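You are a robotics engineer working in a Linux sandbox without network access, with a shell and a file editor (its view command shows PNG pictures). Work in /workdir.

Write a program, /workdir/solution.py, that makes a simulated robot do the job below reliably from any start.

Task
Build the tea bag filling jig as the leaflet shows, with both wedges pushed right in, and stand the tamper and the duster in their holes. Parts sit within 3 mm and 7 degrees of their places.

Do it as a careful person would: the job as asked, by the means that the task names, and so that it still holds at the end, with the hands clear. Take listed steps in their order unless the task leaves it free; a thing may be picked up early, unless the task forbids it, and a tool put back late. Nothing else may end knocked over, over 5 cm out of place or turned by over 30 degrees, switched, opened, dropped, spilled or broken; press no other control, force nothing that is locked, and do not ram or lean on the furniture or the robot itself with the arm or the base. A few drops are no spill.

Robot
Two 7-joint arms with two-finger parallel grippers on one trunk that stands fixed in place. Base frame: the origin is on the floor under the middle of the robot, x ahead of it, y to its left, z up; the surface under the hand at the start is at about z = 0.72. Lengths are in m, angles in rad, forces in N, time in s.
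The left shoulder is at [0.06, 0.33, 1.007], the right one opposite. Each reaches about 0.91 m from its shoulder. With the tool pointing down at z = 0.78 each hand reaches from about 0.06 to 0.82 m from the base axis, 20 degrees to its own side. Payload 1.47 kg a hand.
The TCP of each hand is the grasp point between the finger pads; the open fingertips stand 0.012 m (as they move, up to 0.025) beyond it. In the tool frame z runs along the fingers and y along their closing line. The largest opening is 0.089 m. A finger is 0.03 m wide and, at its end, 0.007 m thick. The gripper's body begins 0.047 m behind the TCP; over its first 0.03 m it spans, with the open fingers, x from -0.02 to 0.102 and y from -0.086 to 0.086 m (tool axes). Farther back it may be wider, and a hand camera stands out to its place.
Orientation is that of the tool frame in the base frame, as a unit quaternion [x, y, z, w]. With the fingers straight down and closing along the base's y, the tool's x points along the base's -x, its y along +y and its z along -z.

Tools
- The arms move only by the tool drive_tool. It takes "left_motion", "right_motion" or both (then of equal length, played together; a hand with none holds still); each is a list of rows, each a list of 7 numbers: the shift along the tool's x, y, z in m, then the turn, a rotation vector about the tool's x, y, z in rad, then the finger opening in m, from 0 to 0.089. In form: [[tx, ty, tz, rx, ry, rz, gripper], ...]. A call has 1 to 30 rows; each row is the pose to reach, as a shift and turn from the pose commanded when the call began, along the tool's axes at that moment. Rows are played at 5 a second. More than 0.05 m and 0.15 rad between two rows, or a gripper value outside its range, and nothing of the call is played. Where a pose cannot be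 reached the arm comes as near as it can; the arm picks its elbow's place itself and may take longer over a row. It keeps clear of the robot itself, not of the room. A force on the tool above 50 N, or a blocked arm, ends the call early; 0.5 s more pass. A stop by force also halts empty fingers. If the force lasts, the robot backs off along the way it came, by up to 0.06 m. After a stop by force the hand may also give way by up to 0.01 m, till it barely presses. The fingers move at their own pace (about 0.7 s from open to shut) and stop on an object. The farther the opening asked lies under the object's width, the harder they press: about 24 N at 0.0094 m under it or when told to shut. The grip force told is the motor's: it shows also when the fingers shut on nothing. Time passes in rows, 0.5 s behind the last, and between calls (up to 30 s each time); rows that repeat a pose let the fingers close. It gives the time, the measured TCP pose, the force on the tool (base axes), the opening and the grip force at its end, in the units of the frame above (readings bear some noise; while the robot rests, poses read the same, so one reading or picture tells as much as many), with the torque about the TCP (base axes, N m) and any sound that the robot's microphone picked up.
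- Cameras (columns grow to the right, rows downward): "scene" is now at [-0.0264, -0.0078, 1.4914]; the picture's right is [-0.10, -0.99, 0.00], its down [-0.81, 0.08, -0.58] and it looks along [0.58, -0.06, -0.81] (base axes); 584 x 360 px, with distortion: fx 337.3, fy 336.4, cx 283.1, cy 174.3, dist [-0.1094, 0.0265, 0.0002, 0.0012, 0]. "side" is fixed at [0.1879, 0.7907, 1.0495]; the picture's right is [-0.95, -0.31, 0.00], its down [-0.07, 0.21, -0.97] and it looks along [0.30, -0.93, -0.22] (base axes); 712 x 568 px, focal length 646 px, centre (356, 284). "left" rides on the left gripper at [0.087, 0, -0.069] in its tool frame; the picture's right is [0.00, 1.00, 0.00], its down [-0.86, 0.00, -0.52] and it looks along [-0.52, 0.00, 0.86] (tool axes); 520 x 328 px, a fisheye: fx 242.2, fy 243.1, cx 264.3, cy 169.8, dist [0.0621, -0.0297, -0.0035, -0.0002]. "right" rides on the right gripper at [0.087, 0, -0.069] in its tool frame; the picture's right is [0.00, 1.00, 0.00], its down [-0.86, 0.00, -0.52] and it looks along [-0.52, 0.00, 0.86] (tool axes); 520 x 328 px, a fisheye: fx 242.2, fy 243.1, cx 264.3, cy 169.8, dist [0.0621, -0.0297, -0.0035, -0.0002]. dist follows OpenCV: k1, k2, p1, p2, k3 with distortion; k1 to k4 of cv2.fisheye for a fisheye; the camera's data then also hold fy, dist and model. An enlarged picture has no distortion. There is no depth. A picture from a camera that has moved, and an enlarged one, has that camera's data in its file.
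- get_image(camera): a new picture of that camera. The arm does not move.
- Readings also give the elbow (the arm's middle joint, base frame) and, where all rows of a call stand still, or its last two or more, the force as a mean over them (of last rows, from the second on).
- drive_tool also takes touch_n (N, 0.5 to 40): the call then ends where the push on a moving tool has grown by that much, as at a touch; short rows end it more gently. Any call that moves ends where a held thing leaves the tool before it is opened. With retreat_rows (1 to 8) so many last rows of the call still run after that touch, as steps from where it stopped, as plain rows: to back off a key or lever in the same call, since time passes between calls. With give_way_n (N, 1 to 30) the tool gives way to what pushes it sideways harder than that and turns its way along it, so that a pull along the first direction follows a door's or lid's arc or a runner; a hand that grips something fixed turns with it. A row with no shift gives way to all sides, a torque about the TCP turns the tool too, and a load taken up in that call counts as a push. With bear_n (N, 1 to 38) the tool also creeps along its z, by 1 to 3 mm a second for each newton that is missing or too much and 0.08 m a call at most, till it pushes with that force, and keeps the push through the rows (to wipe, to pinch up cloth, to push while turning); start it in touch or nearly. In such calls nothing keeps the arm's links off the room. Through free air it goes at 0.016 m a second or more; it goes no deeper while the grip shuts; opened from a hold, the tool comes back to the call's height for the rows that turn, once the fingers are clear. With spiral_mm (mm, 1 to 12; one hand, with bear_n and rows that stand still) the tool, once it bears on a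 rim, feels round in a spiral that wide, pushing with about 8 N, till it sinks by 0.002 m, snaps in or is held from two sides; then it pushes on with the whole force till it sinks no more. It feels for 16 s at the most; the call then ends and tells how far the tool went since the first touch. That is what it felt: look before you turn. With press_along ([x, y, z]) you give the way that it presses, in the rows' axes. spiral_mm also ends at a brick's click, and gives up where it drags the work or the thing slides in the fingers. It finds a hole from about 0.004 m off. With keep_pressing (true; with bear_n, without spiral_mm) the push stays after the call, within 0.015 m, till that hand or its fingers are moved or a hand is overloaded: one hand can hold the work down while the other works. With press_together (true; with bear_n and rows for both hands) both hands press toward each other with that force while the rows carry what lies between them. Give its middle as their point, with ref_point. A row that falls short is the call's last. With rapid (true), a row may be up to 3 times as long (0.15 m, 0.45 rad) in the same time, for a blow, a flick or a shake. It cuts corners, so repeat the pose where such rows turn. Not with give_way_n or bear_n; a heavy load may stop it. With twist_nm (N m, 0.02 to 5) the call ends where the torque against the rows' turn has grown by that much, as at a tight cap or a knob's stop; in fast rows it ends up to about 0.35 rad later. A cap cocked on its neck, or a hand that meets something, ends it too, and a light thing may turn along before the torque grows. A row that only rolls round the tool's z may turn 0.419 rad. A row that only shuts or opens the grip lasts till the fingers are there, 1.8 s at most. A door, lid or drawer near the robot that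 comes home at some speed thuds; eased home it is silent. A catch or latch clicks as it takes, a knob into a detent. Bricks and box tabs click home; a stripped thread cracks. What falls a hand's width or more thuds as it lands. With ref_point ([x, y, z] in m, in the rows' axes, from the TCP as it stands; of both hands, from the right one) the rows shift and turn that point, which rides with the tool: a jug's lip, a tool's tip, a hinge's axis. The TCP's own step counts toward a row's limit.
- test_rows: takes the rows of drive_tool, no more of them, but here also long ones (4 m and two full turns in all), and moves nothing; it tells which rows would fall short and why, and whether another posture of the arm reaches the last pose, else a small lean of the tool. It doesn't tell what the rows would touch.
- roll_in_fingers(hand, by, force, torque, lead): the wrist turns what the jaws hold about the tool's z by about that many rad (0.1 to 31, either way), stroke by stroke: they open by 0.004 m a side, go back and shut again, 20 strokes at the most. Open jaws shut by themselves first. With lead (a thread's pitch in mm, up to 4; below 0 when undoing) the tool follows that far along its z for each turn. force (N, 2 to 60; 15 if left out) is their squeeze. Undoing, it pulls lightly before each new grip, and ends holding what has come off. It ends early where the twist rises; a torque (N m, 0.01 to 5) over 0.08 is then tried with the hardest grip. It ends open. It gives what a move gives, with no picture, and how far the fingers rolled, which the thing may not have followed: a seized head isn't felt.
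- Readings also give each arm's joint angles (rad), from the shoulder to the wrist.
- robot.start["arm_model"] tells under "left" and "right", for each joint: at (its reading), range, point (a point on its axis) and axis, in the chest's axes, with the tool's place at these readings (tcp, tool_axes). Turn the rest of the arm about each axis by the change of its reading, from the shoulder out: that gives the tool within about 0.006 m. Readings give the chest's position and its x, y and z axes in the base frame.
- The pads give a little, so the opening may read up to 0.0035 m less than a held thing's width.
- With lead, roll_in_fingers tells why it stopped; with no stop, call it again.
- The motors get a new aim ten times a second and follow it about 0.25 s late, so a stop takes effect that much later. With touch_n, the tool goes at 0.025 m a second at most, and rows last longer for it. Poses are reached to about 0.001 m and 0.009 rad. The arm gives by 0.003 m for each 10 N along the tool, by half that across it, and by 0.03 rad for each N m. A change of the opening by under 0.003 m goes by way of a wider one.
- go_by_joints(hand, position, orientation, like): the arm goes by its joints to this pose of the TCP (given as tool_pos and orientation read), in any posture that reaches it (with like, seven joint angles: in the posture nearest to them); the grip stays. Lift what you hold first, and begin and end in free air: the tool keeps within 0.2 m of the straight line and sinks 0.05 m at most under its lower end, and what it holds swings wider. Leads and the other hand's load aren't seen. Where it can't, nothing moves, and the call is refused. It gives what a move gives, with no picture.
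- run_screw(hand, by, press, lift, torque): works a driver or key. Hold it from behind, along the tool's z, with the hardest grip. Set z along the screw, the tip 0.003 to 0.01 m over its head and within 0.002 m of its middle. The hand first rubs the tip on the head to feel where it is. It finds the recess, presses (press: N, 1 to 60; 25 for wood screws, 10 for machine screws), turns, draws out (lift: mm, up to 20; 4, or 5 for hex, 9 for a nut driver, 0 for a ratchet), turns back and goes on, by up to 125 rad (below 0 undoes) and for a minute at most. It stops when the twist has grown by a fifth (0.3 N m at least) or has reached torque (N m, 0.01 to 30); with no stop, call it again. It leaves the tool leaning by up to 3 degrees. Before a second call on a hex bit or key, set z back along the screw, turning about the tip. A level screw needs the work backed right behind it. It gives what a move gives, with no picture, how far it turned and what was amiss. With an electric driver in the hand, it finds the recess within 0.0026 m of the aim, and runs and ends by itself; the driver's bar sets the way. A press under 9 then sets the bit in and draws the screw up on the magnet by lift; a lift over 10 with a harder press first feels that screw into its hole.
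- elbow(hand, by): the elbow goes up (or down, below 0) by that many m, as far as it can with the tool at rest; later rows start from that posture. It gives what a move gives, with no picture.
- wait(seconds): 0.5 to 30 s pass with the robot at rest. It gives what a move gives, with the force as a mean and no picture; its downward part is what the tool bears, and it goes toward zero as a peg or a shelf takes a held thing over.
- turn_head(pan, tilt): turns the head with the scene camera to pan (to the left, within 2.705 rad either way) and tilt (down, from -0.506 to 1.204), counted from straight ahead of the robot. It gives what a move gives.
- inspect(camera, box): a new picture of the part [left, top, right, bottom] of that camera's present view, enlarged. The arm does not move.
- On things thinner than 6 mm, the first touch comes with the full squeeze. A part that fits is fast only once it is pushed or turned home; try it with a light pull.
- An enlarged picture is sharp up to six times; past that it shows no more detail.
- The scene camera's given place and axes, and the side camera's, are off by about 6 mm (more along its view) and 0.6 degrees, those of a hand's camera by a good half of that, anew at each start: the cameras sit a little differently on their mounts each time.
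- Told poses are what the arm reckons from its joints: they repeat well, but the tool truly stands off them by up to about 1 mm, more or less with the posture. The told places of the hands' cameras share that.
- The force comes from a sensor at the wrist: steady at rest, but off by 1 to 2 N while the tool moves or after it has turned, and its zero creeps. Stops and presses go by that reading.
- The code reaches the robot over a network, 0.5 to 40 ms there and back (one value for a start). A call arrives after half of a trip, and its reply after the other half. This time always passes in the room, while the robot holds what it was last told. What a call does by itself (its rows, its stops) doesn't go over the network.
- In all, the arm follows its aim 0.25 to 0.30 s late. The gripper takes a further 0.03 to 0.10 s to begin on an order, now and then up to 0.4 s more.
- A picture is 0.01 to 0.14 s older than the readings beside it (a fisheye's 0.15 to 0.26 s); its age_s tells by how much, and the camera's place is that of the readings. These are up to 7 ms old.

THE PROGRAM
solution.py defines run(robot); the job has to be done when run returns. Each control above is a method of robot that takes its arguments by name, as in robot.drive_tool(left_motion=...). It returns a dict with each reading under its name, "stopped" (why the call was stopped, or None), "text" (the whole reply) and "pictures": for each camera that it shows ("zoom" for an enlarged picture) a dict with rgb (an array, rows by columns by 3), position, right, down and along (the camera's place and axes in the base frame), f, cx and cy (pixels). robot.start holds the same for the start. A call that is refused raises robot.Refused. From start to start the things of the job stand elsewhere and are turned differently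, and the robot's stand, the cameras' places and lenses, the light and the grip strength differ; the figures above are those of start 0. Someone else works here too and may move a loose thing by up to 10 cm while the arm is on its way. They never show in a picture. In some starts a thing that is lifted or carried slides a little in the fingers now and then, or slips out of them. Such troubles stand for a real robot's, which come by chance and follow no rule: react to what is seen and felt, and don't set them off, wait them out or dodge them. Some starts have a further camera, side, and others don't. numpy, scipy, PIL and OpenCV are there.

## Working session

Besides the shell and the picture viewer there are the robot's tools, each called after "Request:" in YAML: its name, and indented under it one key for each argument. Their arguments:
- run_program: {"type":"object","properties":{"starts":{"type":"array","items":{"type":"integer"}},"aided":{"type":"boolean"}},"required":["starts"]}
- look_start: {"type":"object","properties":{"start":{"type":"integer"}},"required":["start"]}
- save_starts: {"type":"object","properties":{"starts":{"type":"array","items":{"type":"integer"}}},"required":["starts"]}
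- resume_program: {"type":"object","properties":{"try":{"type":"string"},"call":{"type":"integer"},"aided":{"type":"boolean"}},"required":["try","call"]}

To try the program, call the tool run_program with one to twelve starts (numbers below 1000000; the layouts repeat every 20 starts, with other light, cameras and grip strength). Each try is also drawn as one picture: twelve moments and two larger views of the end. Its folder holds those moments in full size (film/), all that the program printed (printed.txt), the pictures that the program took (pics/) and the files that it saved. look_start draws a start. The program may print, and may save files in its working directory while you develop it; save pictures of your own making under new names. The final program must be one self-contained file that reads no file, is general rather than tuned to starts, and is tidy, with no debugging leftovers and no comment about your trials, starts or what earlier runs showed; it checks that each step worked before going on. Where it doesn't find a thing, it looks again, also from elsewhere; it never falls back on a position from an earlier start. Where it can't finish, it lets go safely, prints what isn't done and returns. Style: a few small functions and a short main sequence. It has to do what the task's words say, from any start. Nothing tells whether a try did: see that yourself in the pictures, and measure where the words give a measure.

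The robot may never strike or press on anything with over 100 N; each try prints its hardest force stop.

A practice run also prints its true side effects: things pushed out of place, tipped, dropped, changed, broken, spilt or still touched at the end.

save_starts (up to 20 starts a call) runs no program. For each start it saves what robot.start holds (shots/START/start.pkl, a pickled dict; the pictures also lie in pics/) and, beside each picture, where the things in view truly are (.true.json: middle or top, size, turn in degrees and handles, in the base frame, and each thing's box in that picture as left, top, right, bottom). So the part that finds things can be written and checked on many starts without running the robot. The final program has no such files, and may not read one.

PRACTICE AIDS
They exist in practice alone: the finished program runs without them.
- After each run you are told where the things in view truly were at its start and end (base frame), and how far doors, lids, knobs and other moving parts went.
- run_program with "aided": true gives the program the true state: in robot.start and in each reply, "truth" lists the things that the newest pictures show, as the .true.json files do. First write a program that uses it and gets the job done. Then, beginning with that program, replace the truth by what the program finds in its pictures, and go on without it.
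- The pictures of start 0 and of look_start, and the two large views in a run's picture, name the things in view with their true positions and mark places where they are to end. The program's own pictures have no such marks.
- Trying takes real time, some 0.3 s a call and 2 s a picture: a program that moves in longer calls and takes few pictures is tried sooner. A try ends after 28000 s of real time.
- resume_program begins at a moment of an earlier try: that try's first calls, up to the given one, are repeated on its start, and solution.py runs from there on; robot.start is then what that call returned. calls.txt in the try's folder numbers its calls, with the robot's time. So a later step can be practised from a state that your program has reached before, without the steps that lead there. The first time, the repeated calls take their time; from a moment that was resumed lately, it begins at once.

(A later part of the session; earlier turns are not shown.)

Request:
run_program:
  starts: [9,14]
  aided: true

```text
start 9: the program ran to its end; ended at 39 s after 24 calls; force stops 0; side effects: none; picture: runs/006_start9/film.png
truly, at the start (base frame, m): jig base middle [0.69, -0.165, 0.732], turned -90.0 degrees; bag holder middle [0.492, -0.385, 0.757], turned -106.0 degrees; bag holder middle [0.512, -0.501, 0.757], turned -92.0 degrees; bag holder middle [0.513, -0.24, 0.757], turned -100.0 degrees; bag holder middle [0.595, -0.398, 0.757], turned -1.0 degrees; upright middle [0.634, -0.529, 0.783], turned -39.0 degrees; upright middle [0.571, -0.492, 0.783], turned -4.0 degrees; funnel bar middle [0.585, -0.165, 0.726], turned -88.0 degrees; locking wedge middle [0.52, 0.071, 0.729], turned 36.0 degrees; locking wedge middle [0.5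, 0.227, 0.729], turned -47.0 degrees; leaf funnel middle [0.618, 0.243, 0.757], turned -132.0 degrees; leaf funnel middle [0.721, 0.234, 0.757], turned 144.0 degrees; leaf funnel middle [0.494, -0.098, 0.757], turned 168.0 degrees; leaf funnel middle [0.551, 0.148, 0.757], turned -179.0 degrees; leaf tamper middle [0.732, -0.495, 0.771], turned -90.0 degrees; leaf duster middle [0.732, -0.55, 0.772], turned -90.0 degrees
truly, at the end (base frame, m): jig base middle [0.69, -0.165, 0.732], turned -90.0 degrees; bag holder middle [0.492, -0.385, 0.757], turned -106.0 degrees; bag holder middle [0.512, -0.501, 0.757], turned -92.0 degrees; bag holder middle [0.513, -0.24, 0.757], turned -100.0 degrees; bag holder middle [0.595, -0.398, 0.757], turned -1.0 degrees; upright middle [0.634, -0.529, 0.783], turned -39.0 degrees; upright middle [0.571, -0.492, 0.783], turned -4.0 degrees; funnel bar middle [0.585, -0.165, 0.726], turned -88.0 degrees; locking wedge middle [0.52, 0.071, 0.729], turned 36.0 degrees; locking wedge middle [0.5, 0.227, 0.729], turned -47.0 degrees; leaf funnel middle [0.618, 0.243, 0.757], turned -132.0 degrees; leaf funnel middle [0.721, 0.234, 0.757], turned 144.0 degrees; leaf funnel middle [0.494, -0.098, 0.757], turned 168.0 degrees; leaf funnel middle [0.551, 0.148, 0.757], turned -179.0 degrees; leaf tamper middle [0.732, -0.495, 0.771], turned -90.0 degrees; leaf duster middle [0.732, -0.55, 0.772], turned -90.0 degrees
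coarse [ 680.7 -149.4  719.9] [ 0.01 -0.01 -0.2 ]
jig [ 689.8 -166.5  718.6] [ 0.    0.   -0.02] ['[-1.  -2.2 -5.9] [-0.09  0.01 -0.06]', '[ 1.6 -3.3  1.9] [0.16 0.05 0.06]'] [3, 3] t 39.4 33

start 14: the program crashed; ended at 43 s after 24 calls; force stops 0; side effects: none; picture: runs/006_start14/film.png
truly, at the start (base frame, m): jig base middle [0.64, -0.015, 0.732], turned -90.0 degrees; bag holder middle [0.462, -0.396, 0.757], turned -170.0 degrees; bag holder middle [0.569, -0.252, 0.757], turned -136.0 degrees; bag holder middle [0.554, -0.411, 0.757], turned 104.0 degrees; bag holder middle [0.437, -0.223, 0.757], turned -139.0 degrees; upright middle [0.511, -0.287, 0.783], turned 173.0 degrees; upright middle [0.509, -0.347, 0.783], turned -90.0 degrees; funnel bar middle [0.537, -0.019, 0.726], turned -89.0 degrees; locking wedge middle [0.516, 0.203, 0.729], turned -111.0 degrees; locking wedge middle [0.442, 0.256, 0.729], turned 4.0 degrees; leaf funnel middle [0.576, 0.34, 0.757], turned -131.0 degrees; leaf funnel middle [0.663, 0.319, 0.761], turned -82.0 degrees; leaf funnel middle [0.446, 0.177, 0.757], turned -163.0 degrees; leaf funnel middle [0.463, 0.31, 0.757], turned 178.0 degrees; leaf tamper middle [0.656, -0.337, 0.771], turned -99.0 degrees; leaf duster middle [0.648, -0.391, 0.772], turned -99.0 degrees
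truly, at the end (base frame, m): jig base middle [0.64, -0.015, 0.732], turned -90.0 degrees; bag holder middle [0.462, -0.396, 0.757], turned -170.0 degrees; bag holder middle [0.569, -0.252, 0.757], turned -136.0 degrees; bag holder middle [0.554, -0.411, 0.757], turned 104.0 degrees; bag holder middle [0.437, -0.223, 0.757], turned -139.0 degrees; upright middle [0.511, -0.287, 0.783], turned 173.0 degrees; upright middle [0.509, -0.347, 0.783], turned -90.0 degrees; funnel bar middle [0.537, -0.019, 0.726], turned -89.0 degrees; locking wedge middle [0.516, 0.203, 0.729], turned -111.0 degrees; locking wedge middle [0.442, 0.256, 0.729], turned 4.0 degrees; leaf funnel middle [0.576, 0.34, 0.757], turned -131.0 degrees; leaf funnel middle [0.663, 0.319, 0.761], turned -82.0 degrees; leaf funnel middle [0.446, 0.177, 0.757], turned -163.0 degrees; leaf funnel middle [0.463, 0.31, 0.757], turned 178.0 degrees; leaf tamper middle [0.656, -0.337, 0.771], turned -99.0 degrees; leaf duster middle [0.648, -0.391, 0.772], turned -99.0 degrees
coarse [656.  -27.5 720.3] [-0.   -0.03  0.16]
Traceback (most recent call last):
  File "solution.py", line 899, in run
    calibrate(bench,views)
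    ~~~~~~~~~^^^^^^^^^^^^^
  File "solution.py", line 836, in calibrate
    raise Trouble("the hands' cameras do not see the base well enough")
<run_path>.Trouble: the hands' cameras do not see the base well enough
```

```bash
cd /workdir; ls; ls src dev runs; wc -l src/*.py dev/*.py; cat dev/build.sh
```

```text
dev
pics
runs
shots
solution.py
src
start0
v
dev:
L.py
build.sh
dbg.py
geo.py
m1.py
m2.py
m3.py
m4.py
mont.py
mv.py
t1.py
t2.py
t3.py
t4.py
x_survey.py

runs:
002_start4
003_start0
004_start0
005_start0
006_start14
006_start9

src:
a_shapes.py
b_vision.py
c_arm.py
d_plan.py
e_hand.py
f_bench.py
g_survey.py
  213 src/a_shapes.py
  153 src/b_vision.py
   59 src/c_arm.py
  170 src/d_plan.py
   76 src/e_hand.py
  105 src/f_bench.py
   78 src/g_survey.py
    4 dev/L.py
   39 dev/dbg.py
   46 dev/geo.py
   27 dev/m1.py
    9 dev/m2.py
   24 dev/m3.py
   16 dev/m4.py
   11 dev/mont.py
   62 dev/mv.py
   14 dev/t1.py
    6 dev/t2.py
   23 dev/t3.py
   24 dev/t4.py
   10 dev/x_survey.py
 1169 total
#!/bin/bash
cd /workdir; cat src/*.py > solution.py
for f in "$@"; do cat dev/$f.py >> solution.py; done
python -c "import ast;ast.parse(open('solution.py').read())"; wc -l solution.py
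```

```bash
cd /workdir; cat src/a_shapes.py src/b_vision.py
```

```text
"""Build the tea bag filling jig.

The parts are found by matching their shapes to enlarged pictures.  Each is gripped where the hand
has room both at the part and at its seat, lined up with the seat in one picture of the hand's own
camera, set in by touch, and looked at again before the next one is fetched.
"""
import time
from dataclasses import dataclass
from functools import lru_cache
from itertools import product

import cv2
import numpy as np
from scipy.optimize import least_squares
from scipy.spatial import ConvexHull
from scipy.spatial.transform import Rotation

MM = 0.001
DEG = np.pi / 180
X, Y, Z = np.eye(3)


class Trouble(Exception):
    """A step did not work."""


# ---------------------------------------------------------------- poses (4 x 4 matrices)

def frame(shift=(0, 0, 0), turn=(0, 0, 0)):
    pose = np.eye(4)
    pose[:3, :3], pose[:3, 3] = Rotation.from_rotvec(turn).as_matrix(), shift
    return pose


def inverse(pose):
    return np.linalg.inv(pose)


def carry(pose, points):
    return points @ pose[:3, :3].T + pose[:3, 3]


def shifted(pose, shift):
    return frame(shift) @ pose


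def turn_of(pose):
    return Rotation.from_matrix(pose[..., :3, :3]).as_rotvec()


def unit(vectors):
    return vectors / (np.linalg.norm(vectors, axis=-1, keepdims=True) + 1e-12)


# ---------------------------------------------------------------- shapes (sizes in mm)

def oblong(length, width, z, x=0, y=0, radius=0):
    """Corners of a level rectangle, rounded by the radius."""
    angles = np.linspace(0, np.pi / 2, 4 if radius else 1)
    return np.array([[x + sx * (length / 2 - radius) + radius * np.cos(a + k * np.pi / 2),
                      y + sy * (width / 2 - radius) + radius * np.sin(a + k * np.pi / 2), z]
                     for k, (sx, sy) in enumerate([(1, 1), (-1, 1), (-1, -1), (1, -1)]) for a in angles])


def oval(length, width, z, x=0, y=0):
    a = np.arange(32) * np.pi / 16
    return np.c_[x + 0.5015 * length * np.cos(a), y + 0.5015 * width * np.sin(a), np.full(32, z)]


def block(xs, ys, zs):
    return np.array([[x, y, z] for x in xs for y in ys for z in zs], float)


def lathed(*profile):
    return np.vstack([oval(diameter, diameter, z) for diameter, z in profile])


def eased(length, width, height, radius, ease, x=0):
    """A box with rounded corners whose top and bottom edges are eased."""
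    levels = [(0, ease), (0.3 * ease, 0.3 * ease), (ease, 0)]
    levels += [(height - z, inset) for z, inset in levels]
    return np.vstack([oblong(length - 2 * i, width - 2 * i, z, x, 0, max(radius - i, 0.01)) for z, i in levels])


class Shape:
    """Convex pieces, with points along their edges and along marks (rims of holes) on their faces."""

    def __init__(self, pieces, marks=(), step=2.0):
        hulls = [ConvexHull(np.asarray(piece) * MM) for piece in pieces]
        self.solids = [np.unique(hull.equations.round(7), axis=0) for hull in hulls]
        self.bounds = [(hull.min_bound, hull.max_bound) for hull in hulls]
        self.corners = np.vstack([hull.points[hull.vertices] for hull in hulls])
        rows = []
        for hull, solid in zip(hulls, self.solids):
            edges = self.sample(self.hull_edges(hull), step * MM)
            others = [other for other in self.solids if other is not solid]
            rows.append(edges[np.all([outside(o, edges[:, :3]) > 5e-5 for o in others] + [edges[:, 12] > 0], axis=0)])
        for rim, normal in marks:
            rows.append(self.sample([(a, b, normal, normal) for a, b in zip(rim * MM, np.roll(rim * MM, 1, 0))],
                                    step * MM))
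        rows = np.vstack(rows)
        self.points, self.tangents, self.left, self.right = np.split(rows[:, :12], 4, axis=1)
        self.lengths = rows[:, 12]
        bend = np.sum(self.left * self.right, axis=1)
        self.sharp = (bend < 0.4) | (bend > 0.99999)
        self.skin = np.vstack([self.corners, self.points])
        self.skin = self.skin[np.unique((self.skin / (1.5 * step * MM)).round(), axis=0, return_index=True)[1]]
        self.low, self.high = self.corners.min(0), self.corners.max(0)
        self.middle, self.radius = (self.low + self.high) / 2, np.linalg.norm(self.high - self.low) / 2

    @staticmethod
    def hull_edges(hull):
        normals = hull.equations[:, :3]
        return [(*hull.points[np.delete(hull.simplices[i], k)], normals[i], normals[j])
                for i, around in enumerate(hull.neighbors) for k, j in enumerate(around)
                if j > i and normals[i] @ normals[j] < 0.9999]

    @staticmethod
    def sample(edges, step):
        rows = []
        for a, b, left, right in edges:
            length = np.linalg.norm(b - a)
            count = max(1, round(length / step))
            rows += [[*(a + (b - a) * (k + 0.5) / count), *((b - a) / length), *left, *right, length / count]
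                     for k in range(count) if length > 0.2 * MM]
        return np.array(rows)

    def shown(self, eyes):
        """Which edge points form an outline or a crease for each eye (given in the shape's frame)."""
        left = eyes @ self.left.T - np.sum(self.points * self.left, axis=1) > 0
        right = eyes @ self.right.T - np.sum(self.points * self.right, axis=1) > 0
        return (left != right) | (left & self.sharp)

    def hides(self, points, eye):
        """Which points lie behind the shape as seen from the eye."""
        hidden = np.zeros(len(points), bool)
        rays = eye - points
        for solid in self.solids:
            start, slope = points @ solid[:, :3].T + solid[:, 3] + 0.1 * MM, rays @ solid[:, :3].T + 1e-12
            enter = np.where(slope < 0, -start / slope, 0).max(axis=1)
            leave = np.where(slope > 0, -start / slope, 1).min(axis=1)
            hidden |= np.maximum(enter, 0) < np.minimum(leave, 1)
        return hidden

    def distance(self, points, limit):
        """How near the points come to the shape, up to the limit; below 0 inside it."""
        for solid, (low, high) in zip(self.solids, self.bounds):
            margin = max(limit, 0)
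            near = points[np.all((points > low - margin) & (points < high + margin), axis=1)]
            if len(near):
                limit = min(limit, outside(solid, near).min())
        return limit


def outside(solid, points):
    return (points @ solid[:, :3].T + solid[:, 3]).max(axis=1)


ROW_X, TOOL_X = 20, -35                      # rows of seats across the base, from its middle
POCKETS_Y, POSTS_Y, TOOLS_Y = (-93, -31, 31, 93), (-140, 140), {"tamper": 50, "duster": -50}
BASE_TOP, FLOOR, SHOULDER, BAR_THICK, COLLAR = 24, 8, 95, 12, 43

SHAPES = {
    "base": Shape([block((-55, 55), (-162, 162), (0, BASE_TOP))],
                  [(oblong(35.4, 51.4, BASE_TOP, ROW_X, y), Z) for y in POCKETS_Y]
                  + [(oblong(41.2, 15.2, BASE_TOP, ROW_X, y), Z) for y in POSTS_Y]
                  + [(oval(d, d, BASE_TOP, TOOL_X, y), Z) for d, y in zip((15.6, 19.6), TOOLS_Y.values())], step=3),
    "holder": Shape([eased(50, 34, 50, 4, 1), np.vstack([oval(41.2, 26.5, z) for z in (40, 74)])],
                    [(oval(39.6, 24.9, 74), Z)]),
    "upright": Shape([block((-7, 7), (-20, 20), (0, SHOULDER)),
                      np.vstack([block((-7, 7), (-13, 13), (SHOULDER, 125)), block((-7, 7), (-11, 11), (127,))])],
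                     [(oblong(10.4, 11.6, side * 7, 112.2)[:, ::-1], side * X) for side in (-1, 1)]),
    "bar": Shape([block((-175, 175), (-27, 27), (0, BAR_THICK))],
                 [(rim, side * Z) for z, side in ((BAR_THICK, 1), (0, -1)) for rim in
                  [oval(17.6, 17.6, z, y) for y in POCKETS_Y] + [oblong(15.2, 27.2, z, y) for y in POSTS_Y]], step=3),
    "wedge": Shape([eased(18, 18, 18, 1, 1, 10.5),
                    np.vstack([block((-12.5, 2), (-5, 5), (0, 9.5)), block((-19.5,), (-3, 3), (0, 6))])], step=1),
    "funnel": Shape([lathed((13, 0), (16, 2), (16, COLLAR)), lathed((26, COLLAR), (26, 45)),
                     lathed((26, 45), (52, 63), (52, 75))], [(oval(49, 49, 75), Z)]),
    "tamper": Shape([lathed((11, 0), (14, 2), (14, 70)), lathed((14, 70), (22, 76), (22, 90), (14, 95))]),
    "funnel rack": Shape([block((-61, 61), (-61, 61), (0, 30))],
                         [(oval(17.6, 17.6, 30, x, y), Z) for x in (-43, 43) for y in (-43, 43)], step=3),
    "tool rack": Shape([block((-30, 30), (-110, 110), (0, 24))],
                       [(oblong(41.2, 15.2, 24, 0, y), Z) for y in (85, 30)]
                       + [(oval(d, d, 24, 0, y), Z) for d, y in ((15.6, -25), (19.6, -80))], step=3),
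    "duster": Shape([lathed((15, 0), (18, 2), (18, 58), (17.4, 70)), lathed((16, 70), (21, 91), (14, 97))],
                    [(oval(18, 18, 58)[k:k + 2], unit(oval(18, 18, 0)[k])) for k in range(31)]),
}


def fingertip(gap):
    """How far the fingertips stand beyond the TCP at this opening."""
    return np.interp(gap, np.array([0, 15, 30, 40, 55, 70, 89]) * MM, np.array([24.3, 25, 25, 24, 21.7, 18.3, 12]) * MM)


@lru_cache(None)
def hand_shape(gap_mm):
    """The gripper with its camera and the wrist behind it, in the tool frame."""
    half, tip = gap_mm / 2, fingertip(gap_mm * MM) / MM
    knuckle_y, knuckle_z = (np.interp(gap_mm, [0, 30, 55, 89], v) for v in ([52, 66, 76, 87], [-40, -47, -55, -70]))
    finger = [block((-16, 16), (half, half + 6.6), (tip - 41, tip)),
              block((-9, 9), (half + 6, half + 13.3), (tip - 41, tip - 9)),
              np.vstack([block((-14, 14), (half + 2, half + 16), (tip - 41,)),
                         block((-14, 14), (half / 2 + 5, half + 22), (tip - 68,))]),
              np.vstack([block((-8, 8), (half + 16,), (tip - 42,)), block((-8, 8), (45,), (knuckle_z - 26,)),
                         block((-8, 8), (knuckle_y,), (knuckle_z - 4, knuckle_z + 4))])]
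    body = [np.vstack([block((-22, 22), (-51, 51), (-47,)), block((-36, 36), (-52, 52), (-125,)),
                       oval(80, 90, -160)]),
            lathed((84, -160), (84, -215)), block((-59, -30), (-20, 20), (-120, -81)),
            np.vstack([block((x,), (-14, 14), (z,)) for x, z in ((73, -77), (95, -65), (107, -87), (85, -99))]),
            np.vstack([block((30,), (-6, 6), (-130, -116)), block((82,), (-6, 6), (-97, -83))])]
    return Shape(finger + [piece * (1, -1, 1) for piece in finger] + body, step=3)


# ---------------------------------------------------------------- matching shapes to pictures

class View:
    """An enlarged (undistorted) picture, its camera's pose, and the robot's hands that may hide things."""

    def __init__(self, picture, mount=np.eye(4), hands=()):
        self.told = np.eye(4)
        self.told[:3] = np.column_stack([picture[key] for key in ("right", "down", "along", "position")])
        self.told[:3, :3] = Rotation.from_matrix(self.told[:3, :3]).as_matrix()
        self.pose, self.hands = self.told @ mount, list(hands)
        self.f, self.centre = picture["f"], np.array([picture["cx"], picture["cy"]]) - 0.5
        self.rgb = picture["rgb"].astype(np.float32)
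        self.smooth = cv2.GaussianBlur(self.rgb, (0, 0), 0.8)
        self.size = np.array(self.rgb.shape[1::-1])
        self.fields = {}

    def project(self, points):
        local = (points - self.pose[:3, 3]) @ self.pose[:3, :3]
        return self.f * local[..., :2] / np.maximum(local[..., 2:], 0.01) + self.centre

    def inside(self, pixels, border=3):
        return np.all((pixels > border) & (pixels < self.size - 1 - border), axis=-1)

    def scale(self, point):
        """Pixels per metre at the point."""
        return self.f / max((point - self.pose[:3, 3]) @ self.pose[:3, 2], 0.05)

    def field(self, blur):
        """The direction of the picture's edges as a doubled angle, about 1 long on a clear edge."""
        if blur not in self.fields:
            image = cv2.GaussianBlur(np.sqrt(self.rgb), (0, 0), max(0.9, 0.6 * blur))
            gx, gy = (cv2.Sobel(image, cv2.CV_32F, *order, scale=1 / 8) for order in ((1, 0), (0, 1)))
            xx, yy, xy = (cv2.GaussianBlur(a.sum(axis=2), (0, 0), 0.7 * blur) for a in (gx * gx, gy * gy, gx * gy))
            faint = (0.13 / max(1.0, 0.6 * blur)) ** 2
            self.fields[blur] = np.dstack([xx - yy, 2 * xy]) / (xx + yy + faint)[..., None]
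        return self.fields[blur]

    def visible(self, shape, pose, blockers=()):
        """Indices of the shape's edge points that this view shows."""
        eye = carry(inverse(pose), self.pose[:3, 3])
        index = np.flatnonzero(shape.shown(eye))
        index = index[self.inside(self.project(carry(pose, shape.points[index])))]
        for other, place in [(shape, pose), *blockers, *self.hands]:
            into = inverse(place) @ pose
            index = index[~other.hides(carry(into, shape.points[index]), carry(into, eye))]
        return index

    def trace(self, points, tangents):
        """Pixels of edge points, the edges' normals there, and how far they are foreshortened."""
        pixels = self.project(points)
        along = self.project(points + tangents * MM) - pixels
        return pixels, unit(along[..., ::-1] * (1, -1)), np.linalg.norm(along, axis=-1)


def lookup(image, pixels):
    flat = pixels.reshape(-1, 2).astype(np.float32)
    grid = np.resize(flat, (len(flat) // 1000 + 1, 1000, 2))
    values = cv2.remap(image, grid, None, cv2.INTER_LINEAR, borderMode=cv2.BORDER_REPLICATE)
    return values.reshape(grid.shape[0] * 1000, -1)[:len(flat)].reshape(*pixels.shape[:-1], -1)


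def agreement(view, points, tangents, blur):
    """How well the picture's edges run along the given ones, and the weight of each point."""
    pixels, normals, stretch = view.trace(points, tangents)
    field = lookup(view.field(blur), pixels)
    nx, ny = normals[..., 0], normals[..., 1]
    return field[..., 0] * (nx * nx - ny * ny) + field[..., 1] * 2 * nx * ny, stretch * view.inside(pixels)


def scores(shape, poses, views, slack):
    """For many poses at once: how well the shape's edges match the views, within about the slack."""
    total, seen = np.zeros(len(poses)), np.zeros(len(poses))
    stride = max(1, int(slack / MM / 1.5))
    for view in views:
        blur = max(1, round(0.6 * slack * view.scale(poses[:, :3, 3].mean(axis=0))))
        for start in range(0, len(poses), 1000):
            turns, places = poses[start:start + 1000, :3, :3], poses[start:start + 1000, :3, 3]
            which, index = np.nonzero(shape.shown(np.einsum("nij,ni->nj", turns, view.pose[:3, 3] - places)))
            which, index = which[::stride], index[::stride]
            points = np.einsum("nij,nj->ni", turns[which], shape.points[index]) + places[which]
            match, weight = agreement(view, points, np.einsum("nij,nj->ni", turns[which], shape.tangents[index]), blur)
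            lengths = shape.lengths[index] * (weight + 1e-9) / (np.bincount(which, weight)[which] + 1e-6)
            share = np.bincount(which, weight > 0, len(turns)) / np.maximum(np.bincount(which, None, len(turns)), 1)
            mean = np.bincount(which, lengths * match, len(turns)) / (np.bincount(which, lengths, len(turns)) + 1e-12)
            total[start:start + 1000] += share * mean
            seen[start:start + 1000] += share
    return total / np.maximum(seen, 0.8)


def edge_offsets(view, pixels, normals, reach):
    """How far along each normal the nearest clear edge lies (pixels), and how clear it is."""
    steps = np.arange(-np.ceil(2 * reach) - 3, np.ceil(2 * reach) + 4) / 2
    line = pixels[:, None] + steps[:, None] * normals[:, None]
    along = (normals[:, ::-1] * (1, -1))[:, None]
    profile = sum(lookup(view.smooth, line + k * along) for k in (-1.2, 0, 1.2)) / 3
    slope = np.linalg.norm(profile[:, 2:] - profile[:, :-2], axis=2) / np.sqrt(profile[:, 1:-1].mean(axis=2) + 10)
    before, middle, after = slope[:, :-2], slope[:, 1:-1], slope[:, 2:]
    clear = np.where((middle >= before) & (middle > after), middle ** 2 / (middle ** 2 + 0.5 ** 2), 0)
    best = np.argmax(clear * middle ** 0.3 * np.exp(-(steps[2:-2] / reach) ** 2), axis=1)
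    before, middle, after, clear = (a[np.arange(len(best)), best] for a in (before, middle, after, clear))
    fraction = np.clip((before - after) / (2 * np.minimum(before - 2 * middle + after, -1e-9)), -0.5, 0.5)
    return steps[2:-2][best] + fraction / 2, clear


@dataclass
class Match:
    pose: np.ndarray
    quality: float          # share of the visible edges that the pictures bear out
    seen: float             # share of the outline that is in view


def fit(shape, guess, views, spread, blockers=(), reach=3 * MM, axes=None, prior=None):
    """Draw a pose onto the edges of the views.

    spread gives how far the shape may lie from the prior (the guess, if there is none): three shifts
    and three turns, along and about the given axes (by default the base frame's, at the shape's origin).
    """
    prior = guess if prior is None else prior
    axes = frame(prior[:3, 3]) if axes is None else axes
    local = inverse(axes) @ prior

    def posed(change):
        return axes @ frame(change[:3], change[3:]) @ local

    first = inverse(axes) @ guess @ inverse(local)
    change, stiffness = np.r_[first[:3, 3], turn_of(first)], np.diag(1 / np.square(spread))
    for round_, width in enumerate(reach * np.array([1, 0.8, 0.6, 0.45, 0.3, 0.2, 0.12, 0.1, 0.1])):
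        pose, nudged = posed(change), [posed(change + 1e-5 * e) for e in np.eye(6)]
        if round_ % 4 == 0:
            indices = [view.visible(shape, pose, blockers) for view in views]
        normal, pull, found, length = stiffness.copy(), -stiffness @ change, 0.0, 1e-9
        for view, index in zip(views, indices):
            if len(index) < 5:
                continue
            points = carry(pose, shape.points[index])
            pixels, normals, stretch = view.trace(points, shape.tangents[index] @ pose[:3, :3].T)
            window = max(1.5, width * view.scale(points.mean(axis=0)))
            offsets, clear = edge_offsets(view, pixels, normals, window)
            slopes = np.column_stack([np.sum((view.project(carry(p, shape.points[index])) - pixels) * normals, axis=1)
                                      for p in nudged]) / 1e-5
            span = stretch * shape.lengths[index] / MM
            weight = span * clear / (1 + (2.5 * offsets / window) ** 2) ** 2 / 8
            normal += slopes.T * weight @ slopes
            pull += slopes.T @ (weight * offsets)
            found += np.sum(span * np.minimum(1, 2 * clear) * (np.abs(offsets) < 0.75 * window))
            length += span.sum()
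        change = change + np.linalg.solve(normal, pull)
    pose = posed(change)
    seen = [shape.lengths[index].sum() / shape.lengths[shape.shown(carry(inverse(pose), view.pose[:3, 3]))].sum()
            for view, index in zip(views, indices)]
    return Match(pose, found / length, max(seen))
```

```bash
cd /workdir; cat src/c_arm.py src/d_plan.py
```

```text
# ---------------------------------------------------------------- the arms' joints

LINK_RADIUS = 0.05


class Joints:
    """Kinematics of one arm, for many postures at once; solutions keep the elbow upright."""

    def __init__(self, model, chest):
        self.points, self.axes = np.array(model["point"]) + chest, unit(np.array(model["axis"]))
        self.zero, self.limits = np.array(model["at"]), np.array(model["range"])
        self.tool = np.eye(4)
        self.tool[:3] = np.column_stack([*model["tool_axes"], np.array(model["tcp"]) + chest])
        self.side = np.sign(self.points[0, 1])

    def forward(self, angles):
        """Tool poses, and the points and directions of the joints' axes."""
        pose, points, axes = np.tile(np.eye(4), (len(angles), 1, 1)), [], []
        for point, axis, turn in zip(self.points, self.axes, (angles - self.zero).T):
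            points.append(pose[:, :3, :3] @ point + pose[:, :3, 3])
            axes.append(pose[:, :3, :3] @ axis)
            step = np.tile(np.eye(4), (len(angles), 1, 1))
            step[:, :3, :3] = Rotation.from_rotvec(turn[:, None] * axis).as_matrix()
            step[:, :3, 3] = point - step[:, :3, :3] @ point
            pose = pose @ step
        return pose @ self.tool, np.stack(points, 1), np.stack(axes, 1)

    def solve(self, poses):
        """Joint angles for the poses, and how awkward each is (infinite where it is out of reach)."""
        angles, free = np.tile([0, 0, 0, 1.6, 0, 1.4, 0.0], (len(poses), 1)), [0, 1, 3, 4, 5, 6]
        out = poses[:, :3, 3] - 0.2 * poses[:, :3, 2] - self.points[0]
        angles[:, 0] = -self.side * np.arctan2(out[:, 1], out[:, 0])
        now, _, axes = self.forward(angles)
        angles[:, 6] = np.arctan2(np.sum(np.cross(now[:, :3, 1], poses[:, :3, 1]) * axes[:, 6], axis=1),
                                  np.sum(now[:, :3, 1] * poses[:, :3, 1], axis=1))
        for _ in range(22):
            now, points, axes = self.forward(angles)
            error = np.c_[poses[:, :3, 3] - now[:, :3, 3], 0.3 * turn_of(poses @ inverse(now))]
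            slopes = np.concatenate([np.cross(axes, now[:, None, :3, 3] - points), 0.3 * axes], axis=2)[:, free]
            step = np.linalg.solve(slopes @ slopes.transpose(0, 2, 1) + 2e-4 * np.eye(6), slopes @ error[..., None])
            angles[:, free] += step[..., 0] * np.minimum(1, 0.35 / (np.abs(step).max(axis=1) + 1e-9))
        angles[:, 6] = (angles[:, 6] + np.pi) % (2 * np.pi) - np.pi
        room = np.minimum(angles - self.limits[:, 0], self.limits[:, 1] - angles)
        slack = np.c_[room[:, 6] - 0.15, room[:, 3] - 0.1, angles[:, 3] - 0.75, angles[:, 5] - 0.2,
                      1.9 - np.abs(angles[:, 4])]
        reached = (np.linalg.norm(error, axis=1) < 2 * MM) & (slack.min(axis=1) > 0)
        return angles, np.where(reached, np.sum(np.maximum(0, 1 - slack / 0.4) ** 2, axis=1), np.inf)

    def balls(self, angles):
        """Centres of balls of radius LINK_RADIUS that cover the links."""
        _, points, axes = self.forward(angles)
        shoulder, elbow, wrist, flange = (points[:, k] for k in (1, 3, 4, 6))
        bend = wrist + axes[:, 4] * np.sum((elbow - wrist) * axes[:, 4], axis=1, keepdims=True)
        centres = [a + (b - a) * t for a, b in ((shoulder, elbow), (bend, wrist)) for t in np.linspace(0.1, 1, 6)]
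        above = axes[:, 6] * np.sum((wrist - flange) * axes[:, 6], axis=1, keepdims=True)
        centres += [elbow + 0.085 * self.side * axes[:, 3], bend + 0.04 * self.side * axes[:, 3],
                    wrist - 0.05 * self.side * axes[:, 5], flange + 0.6 * above, flange + 1.1 * above]
        return np.stack(centres, 1)

# ---------------------------------------------------------------- room for the hand

@dataclass(eq=False)
class Thing:
    kind: str
    pose: np.ndarray
    seated: bool = False

    @property
    def body(self):
        return SHAPES[self.kind], self.pose

    @property
    def middle(self):
        return carry(self.pose, SHAPES[self.kind].middle)


TABLE_X, TABLE_Y = (-250, 85), (-460, 440)                 # the working area round the base, in mm
SURROUNDINGS = Shape([block((-900, 600), (-585, -485), (-100, 900)),                       # the wall
                      np.vstack([block((85, 270), (-455, -20), (0,)), block((232, 270), (-455, -20), (275,))]),
                      np.vstack([block((90, 270), (5, 435), (0,)), block((120, 270), (5, 435), (273,))])], step=6)
UNSURVEYED = Shape([block(TABLE_X, TABLE_Y, (0, 150))], step=20)
PARKED = {side: Shape([block((-200, 375), (side * 235, side * 500), (960, 1450))], step=20) for side in (-1, 1)}


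def clearance(shape, pose, bodies, limit):
    """The least gap between a shape and the bodies, up to the limit."""
    for other, place in bodies:
        into = inverse(place) @ pose
        middle = carry(into, shape.middle)
        if np.linalg.norm(middle - np.clip(middle, other.low, other.high)) < shape.radius + limit:
            limit = other.distance(carry(into, shape.skin), limit)
            limit = shape.distance(carry(inverse(into), other.skin), limit)
    return limit


def link_room(joints, angles, walls):
    """The least gap between an arm's links and the walls."""
    centres = joints.balls(np.atleast_2d(angles)).reshape(-1, 3)
    return min(shape.distance(carry(inverse(pose), centres), 0.2) for shape, pose in walls) - LINK_RADIUS


def lowest(shape, pose):
    return carry(pose, shape.corners)[:, 2].min()


@dataclass(eq=False)
class Grip:
    tool: np.ndarray        # the tool's pose in the part's frame
    width: float
    cost: float

    def hand(self, slack):
        return hand_shape(round(min(self.width + slack, 0.089) / MM))


# For each part: the closing axis, the width, the point between the pads, how far the fingertips go
# past that point (all in mm), and a cost that ranks the grips.
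HOLDS = {
    "holder": [(Y, 34, (0, 0, 38), 11, 0), (Y, 34, (0, 0, 43), 7, 0.4), (X, 50, (0, 0, 38), 11, 0.3),
               (X, 50, (0, 0, 43), 7, 0.7)],
    "upright": [(X, 14, (0, 0, 104), 14, 0), (X, 14, (0, 0, 116), 10, 0.4), (Y, 26, (0, 0, 113), 12, 0.2),
                (Y, 40, (0, 0, 86), 10, 0.3)],
    "bar": [(Y, 54, (x, 0, 6), 4, abs(x) / 25) for x in (0, -15, 15, -30, 30, -45, 45)],
    "wedge": [(side * Y, 18, (x, 0, 9), 6.5, cost) for side in (-1, 1) for x, cost in ((20, 0), (11, 2))],
    "funnel": [(Y, 52, (0, 0, 69), 12, 0)],
    "tamper": [(Y, 22, (0, 0, 83), 12, 0)],
    "duster": [(Y, 18, (0, 0, 56), 10, 0), (Y, 20, (0, 0, 72), 12, 0.5)],
}
SPINS = {"holder": 2, "upright": 2, "bar": 2, "wedge": 1, "funnel": 24, "tamper": 24, "duster": 24}


@lru_cache(None)
def grips(kind):
    """All ways to hold a part: each hold with the fingers leaning about the closing axis."""
    found = []
    for across, width, point, past, cost in HOLDS[kind]:
        level = np.eye(4)
        level[:3] = np.column_stack([np.cross(across, -Z), across, -Z, np.array(point) * MM])
        for lean in np.arange(-180, 180, 10) * DEG:
            reach = past * MM - fingertip(width * MM) - (kind in ("bar", "wedge")) * 13 * MM * abs(np.sin(lean))
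            grip = Grip(level @ frame(turn=Y * lean) @ frame(Z * reach), width * MM, cost)
            if clearance(grip.hand(8 * MM), grip.tool, [(SHAPES[kind], np.eye(4))], 0.01) > 3 * MM:
                found.append(grip)
    return found


def spins(kind):
    """The turns about its own axis that leave a part looking the same."""
    return np.array([frame(turn=Z * 2 * np.pi * k / SPINS[kind]) for k in range(SPINS[kind])])


@dataclass
class Stance:
    """A hand's pose at a part, with the part's matching pose and the spare opening of the fingers."""
    tool: np.ndarray
    part: np.ndarray
    slack: float
    cost: float


class Site:
    """The stances that one hand can take at one pose of a part, worked out as they are asked for."""

    def __init__(self, joints, kind, pose, bodies, walls, table, rise, slacks, wanted):
        self.joints, self.bodies, self.walls, self.table = joints, bodies + walls, walls, table
        self.rise, self.slacks, self.wanted = rise, slacks, wanted
        self.parts, self.known = pose @ spins(kind), {}
        self.tools = np.array([self.parts @ grip.tool for grip in grips(kind)])
        lean = np.arccos(np.clip(-self.tools[..., 2, 2], -1, 1))
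        tried = (lean < 66 * DEG) & (np.abs(self.tools[..., 2, 1]) < 0.3)
        self.costs, self.angles = np.full(lean.shape, np.inf), np.zeros((*lean.shape, 7))
        if tried.any():
            self.angles[tried], low = joints.solve(self.tools[tried])
            above, high = joints.solve(shifted(self.tools[tried], Z * rise))
            high[np.abs(above - self.angles[tried]).max(axis=1) > 1] = np.inf
            self.costs[tried] = 0.6 * low + 0.3 * high + (lean[tried] / (35 * DEG)) ** 2

    def best(self, index, grip):
        if index not in self.known:
            best = Stance(None, None, 0, np.inf)
            for k in np.argsort(self.costs[index]):
                for extra, slack in enumerate(self.slacks):
                    cost = self.costs[index, k] + 0.6 * extra
                    if cost < best.cost:
                        cost += self.crowding(grip, slack, self.tools[index, k], self.angles[index, k])
                    if cost < best.cost:
                        best = Stance(self.tools[index, k], self.parts[k], slack, cost)
            self.known[index] = best
        return self.known[index]

    def crowding(self, grip, slack, tool, angles):
        """A cost for how near the hand and the arm come to things on the way down."""
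        if lowest(grip.hand(0), tool) < self.table + 1.4 * MM:
            return np.inf
        room = min(self.wanted, link_room(self.joints, angles, self.walls) - 5 * MM)
        for rise in np.array([0, 0.2, 0.45, 1]) * self.rise:
            room = clearance(grip.hand(slack), shifted(tool, Z * rise), self.bodies, room)
            if room < 0.2 * self.wanted:
                return np.inf
        return 4 * (1 - room / self.wanted) ** 2


def best_transfer(kind, source, target):
    """The cheapest grip that suits both sites: cost, grip and the two stances."""
    best = (np.inf, None, None, None)
    floor = np.array([grip.cost for grip in grips(kind)]) + source.costs.min(axis=1) + target.costs.min(axis=1)
    for index in np.argsort(floor):
        if floor[index] >= best[0]:
            break
        grip = grips(kind)[index]
        down = target.best(index, grip)
        up = source.best(index, grip) if np.isfinite(down.cost) else down
        if grip.cost + up.cost + down.cost < best[0]:
            best = (grip.cost + up.cost + down.cost, grip, up, down)
    return best


def seats(kind):
    """Where the parts of a kind belong, in the base's frame."""
    bar_top, across = FLOOR + SHOULDER + BAR_THICK, Z * np.pi / 2
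    places = {"holder": [((ROW_X, y, FLOOR), across) for y in POCKETS_Y],
              "upright": [((ROW_X, y, FLOOR), across) for y in POSTS_Y],
              "bar": [((ROW_X, 0, FLOOR + SHOULDER), across)],
              "wedge": [((ROW_X, y + np.sign(y) * 5.5, bar_top), np.sign(y) * across) for y in POSTS_Y],
              "funnel": [((ROW_X, y, bar_top - COLLAR), 0 * Z) for y in POCKETS_Y],
              **{tool: [((TOOL_X, y, FLOOR), 0 * Z)] for tool, y in TOOLS_Y.items()}}
    return [frame(np.array(place) * MM, turn) for place, turn in places[kind]]
```

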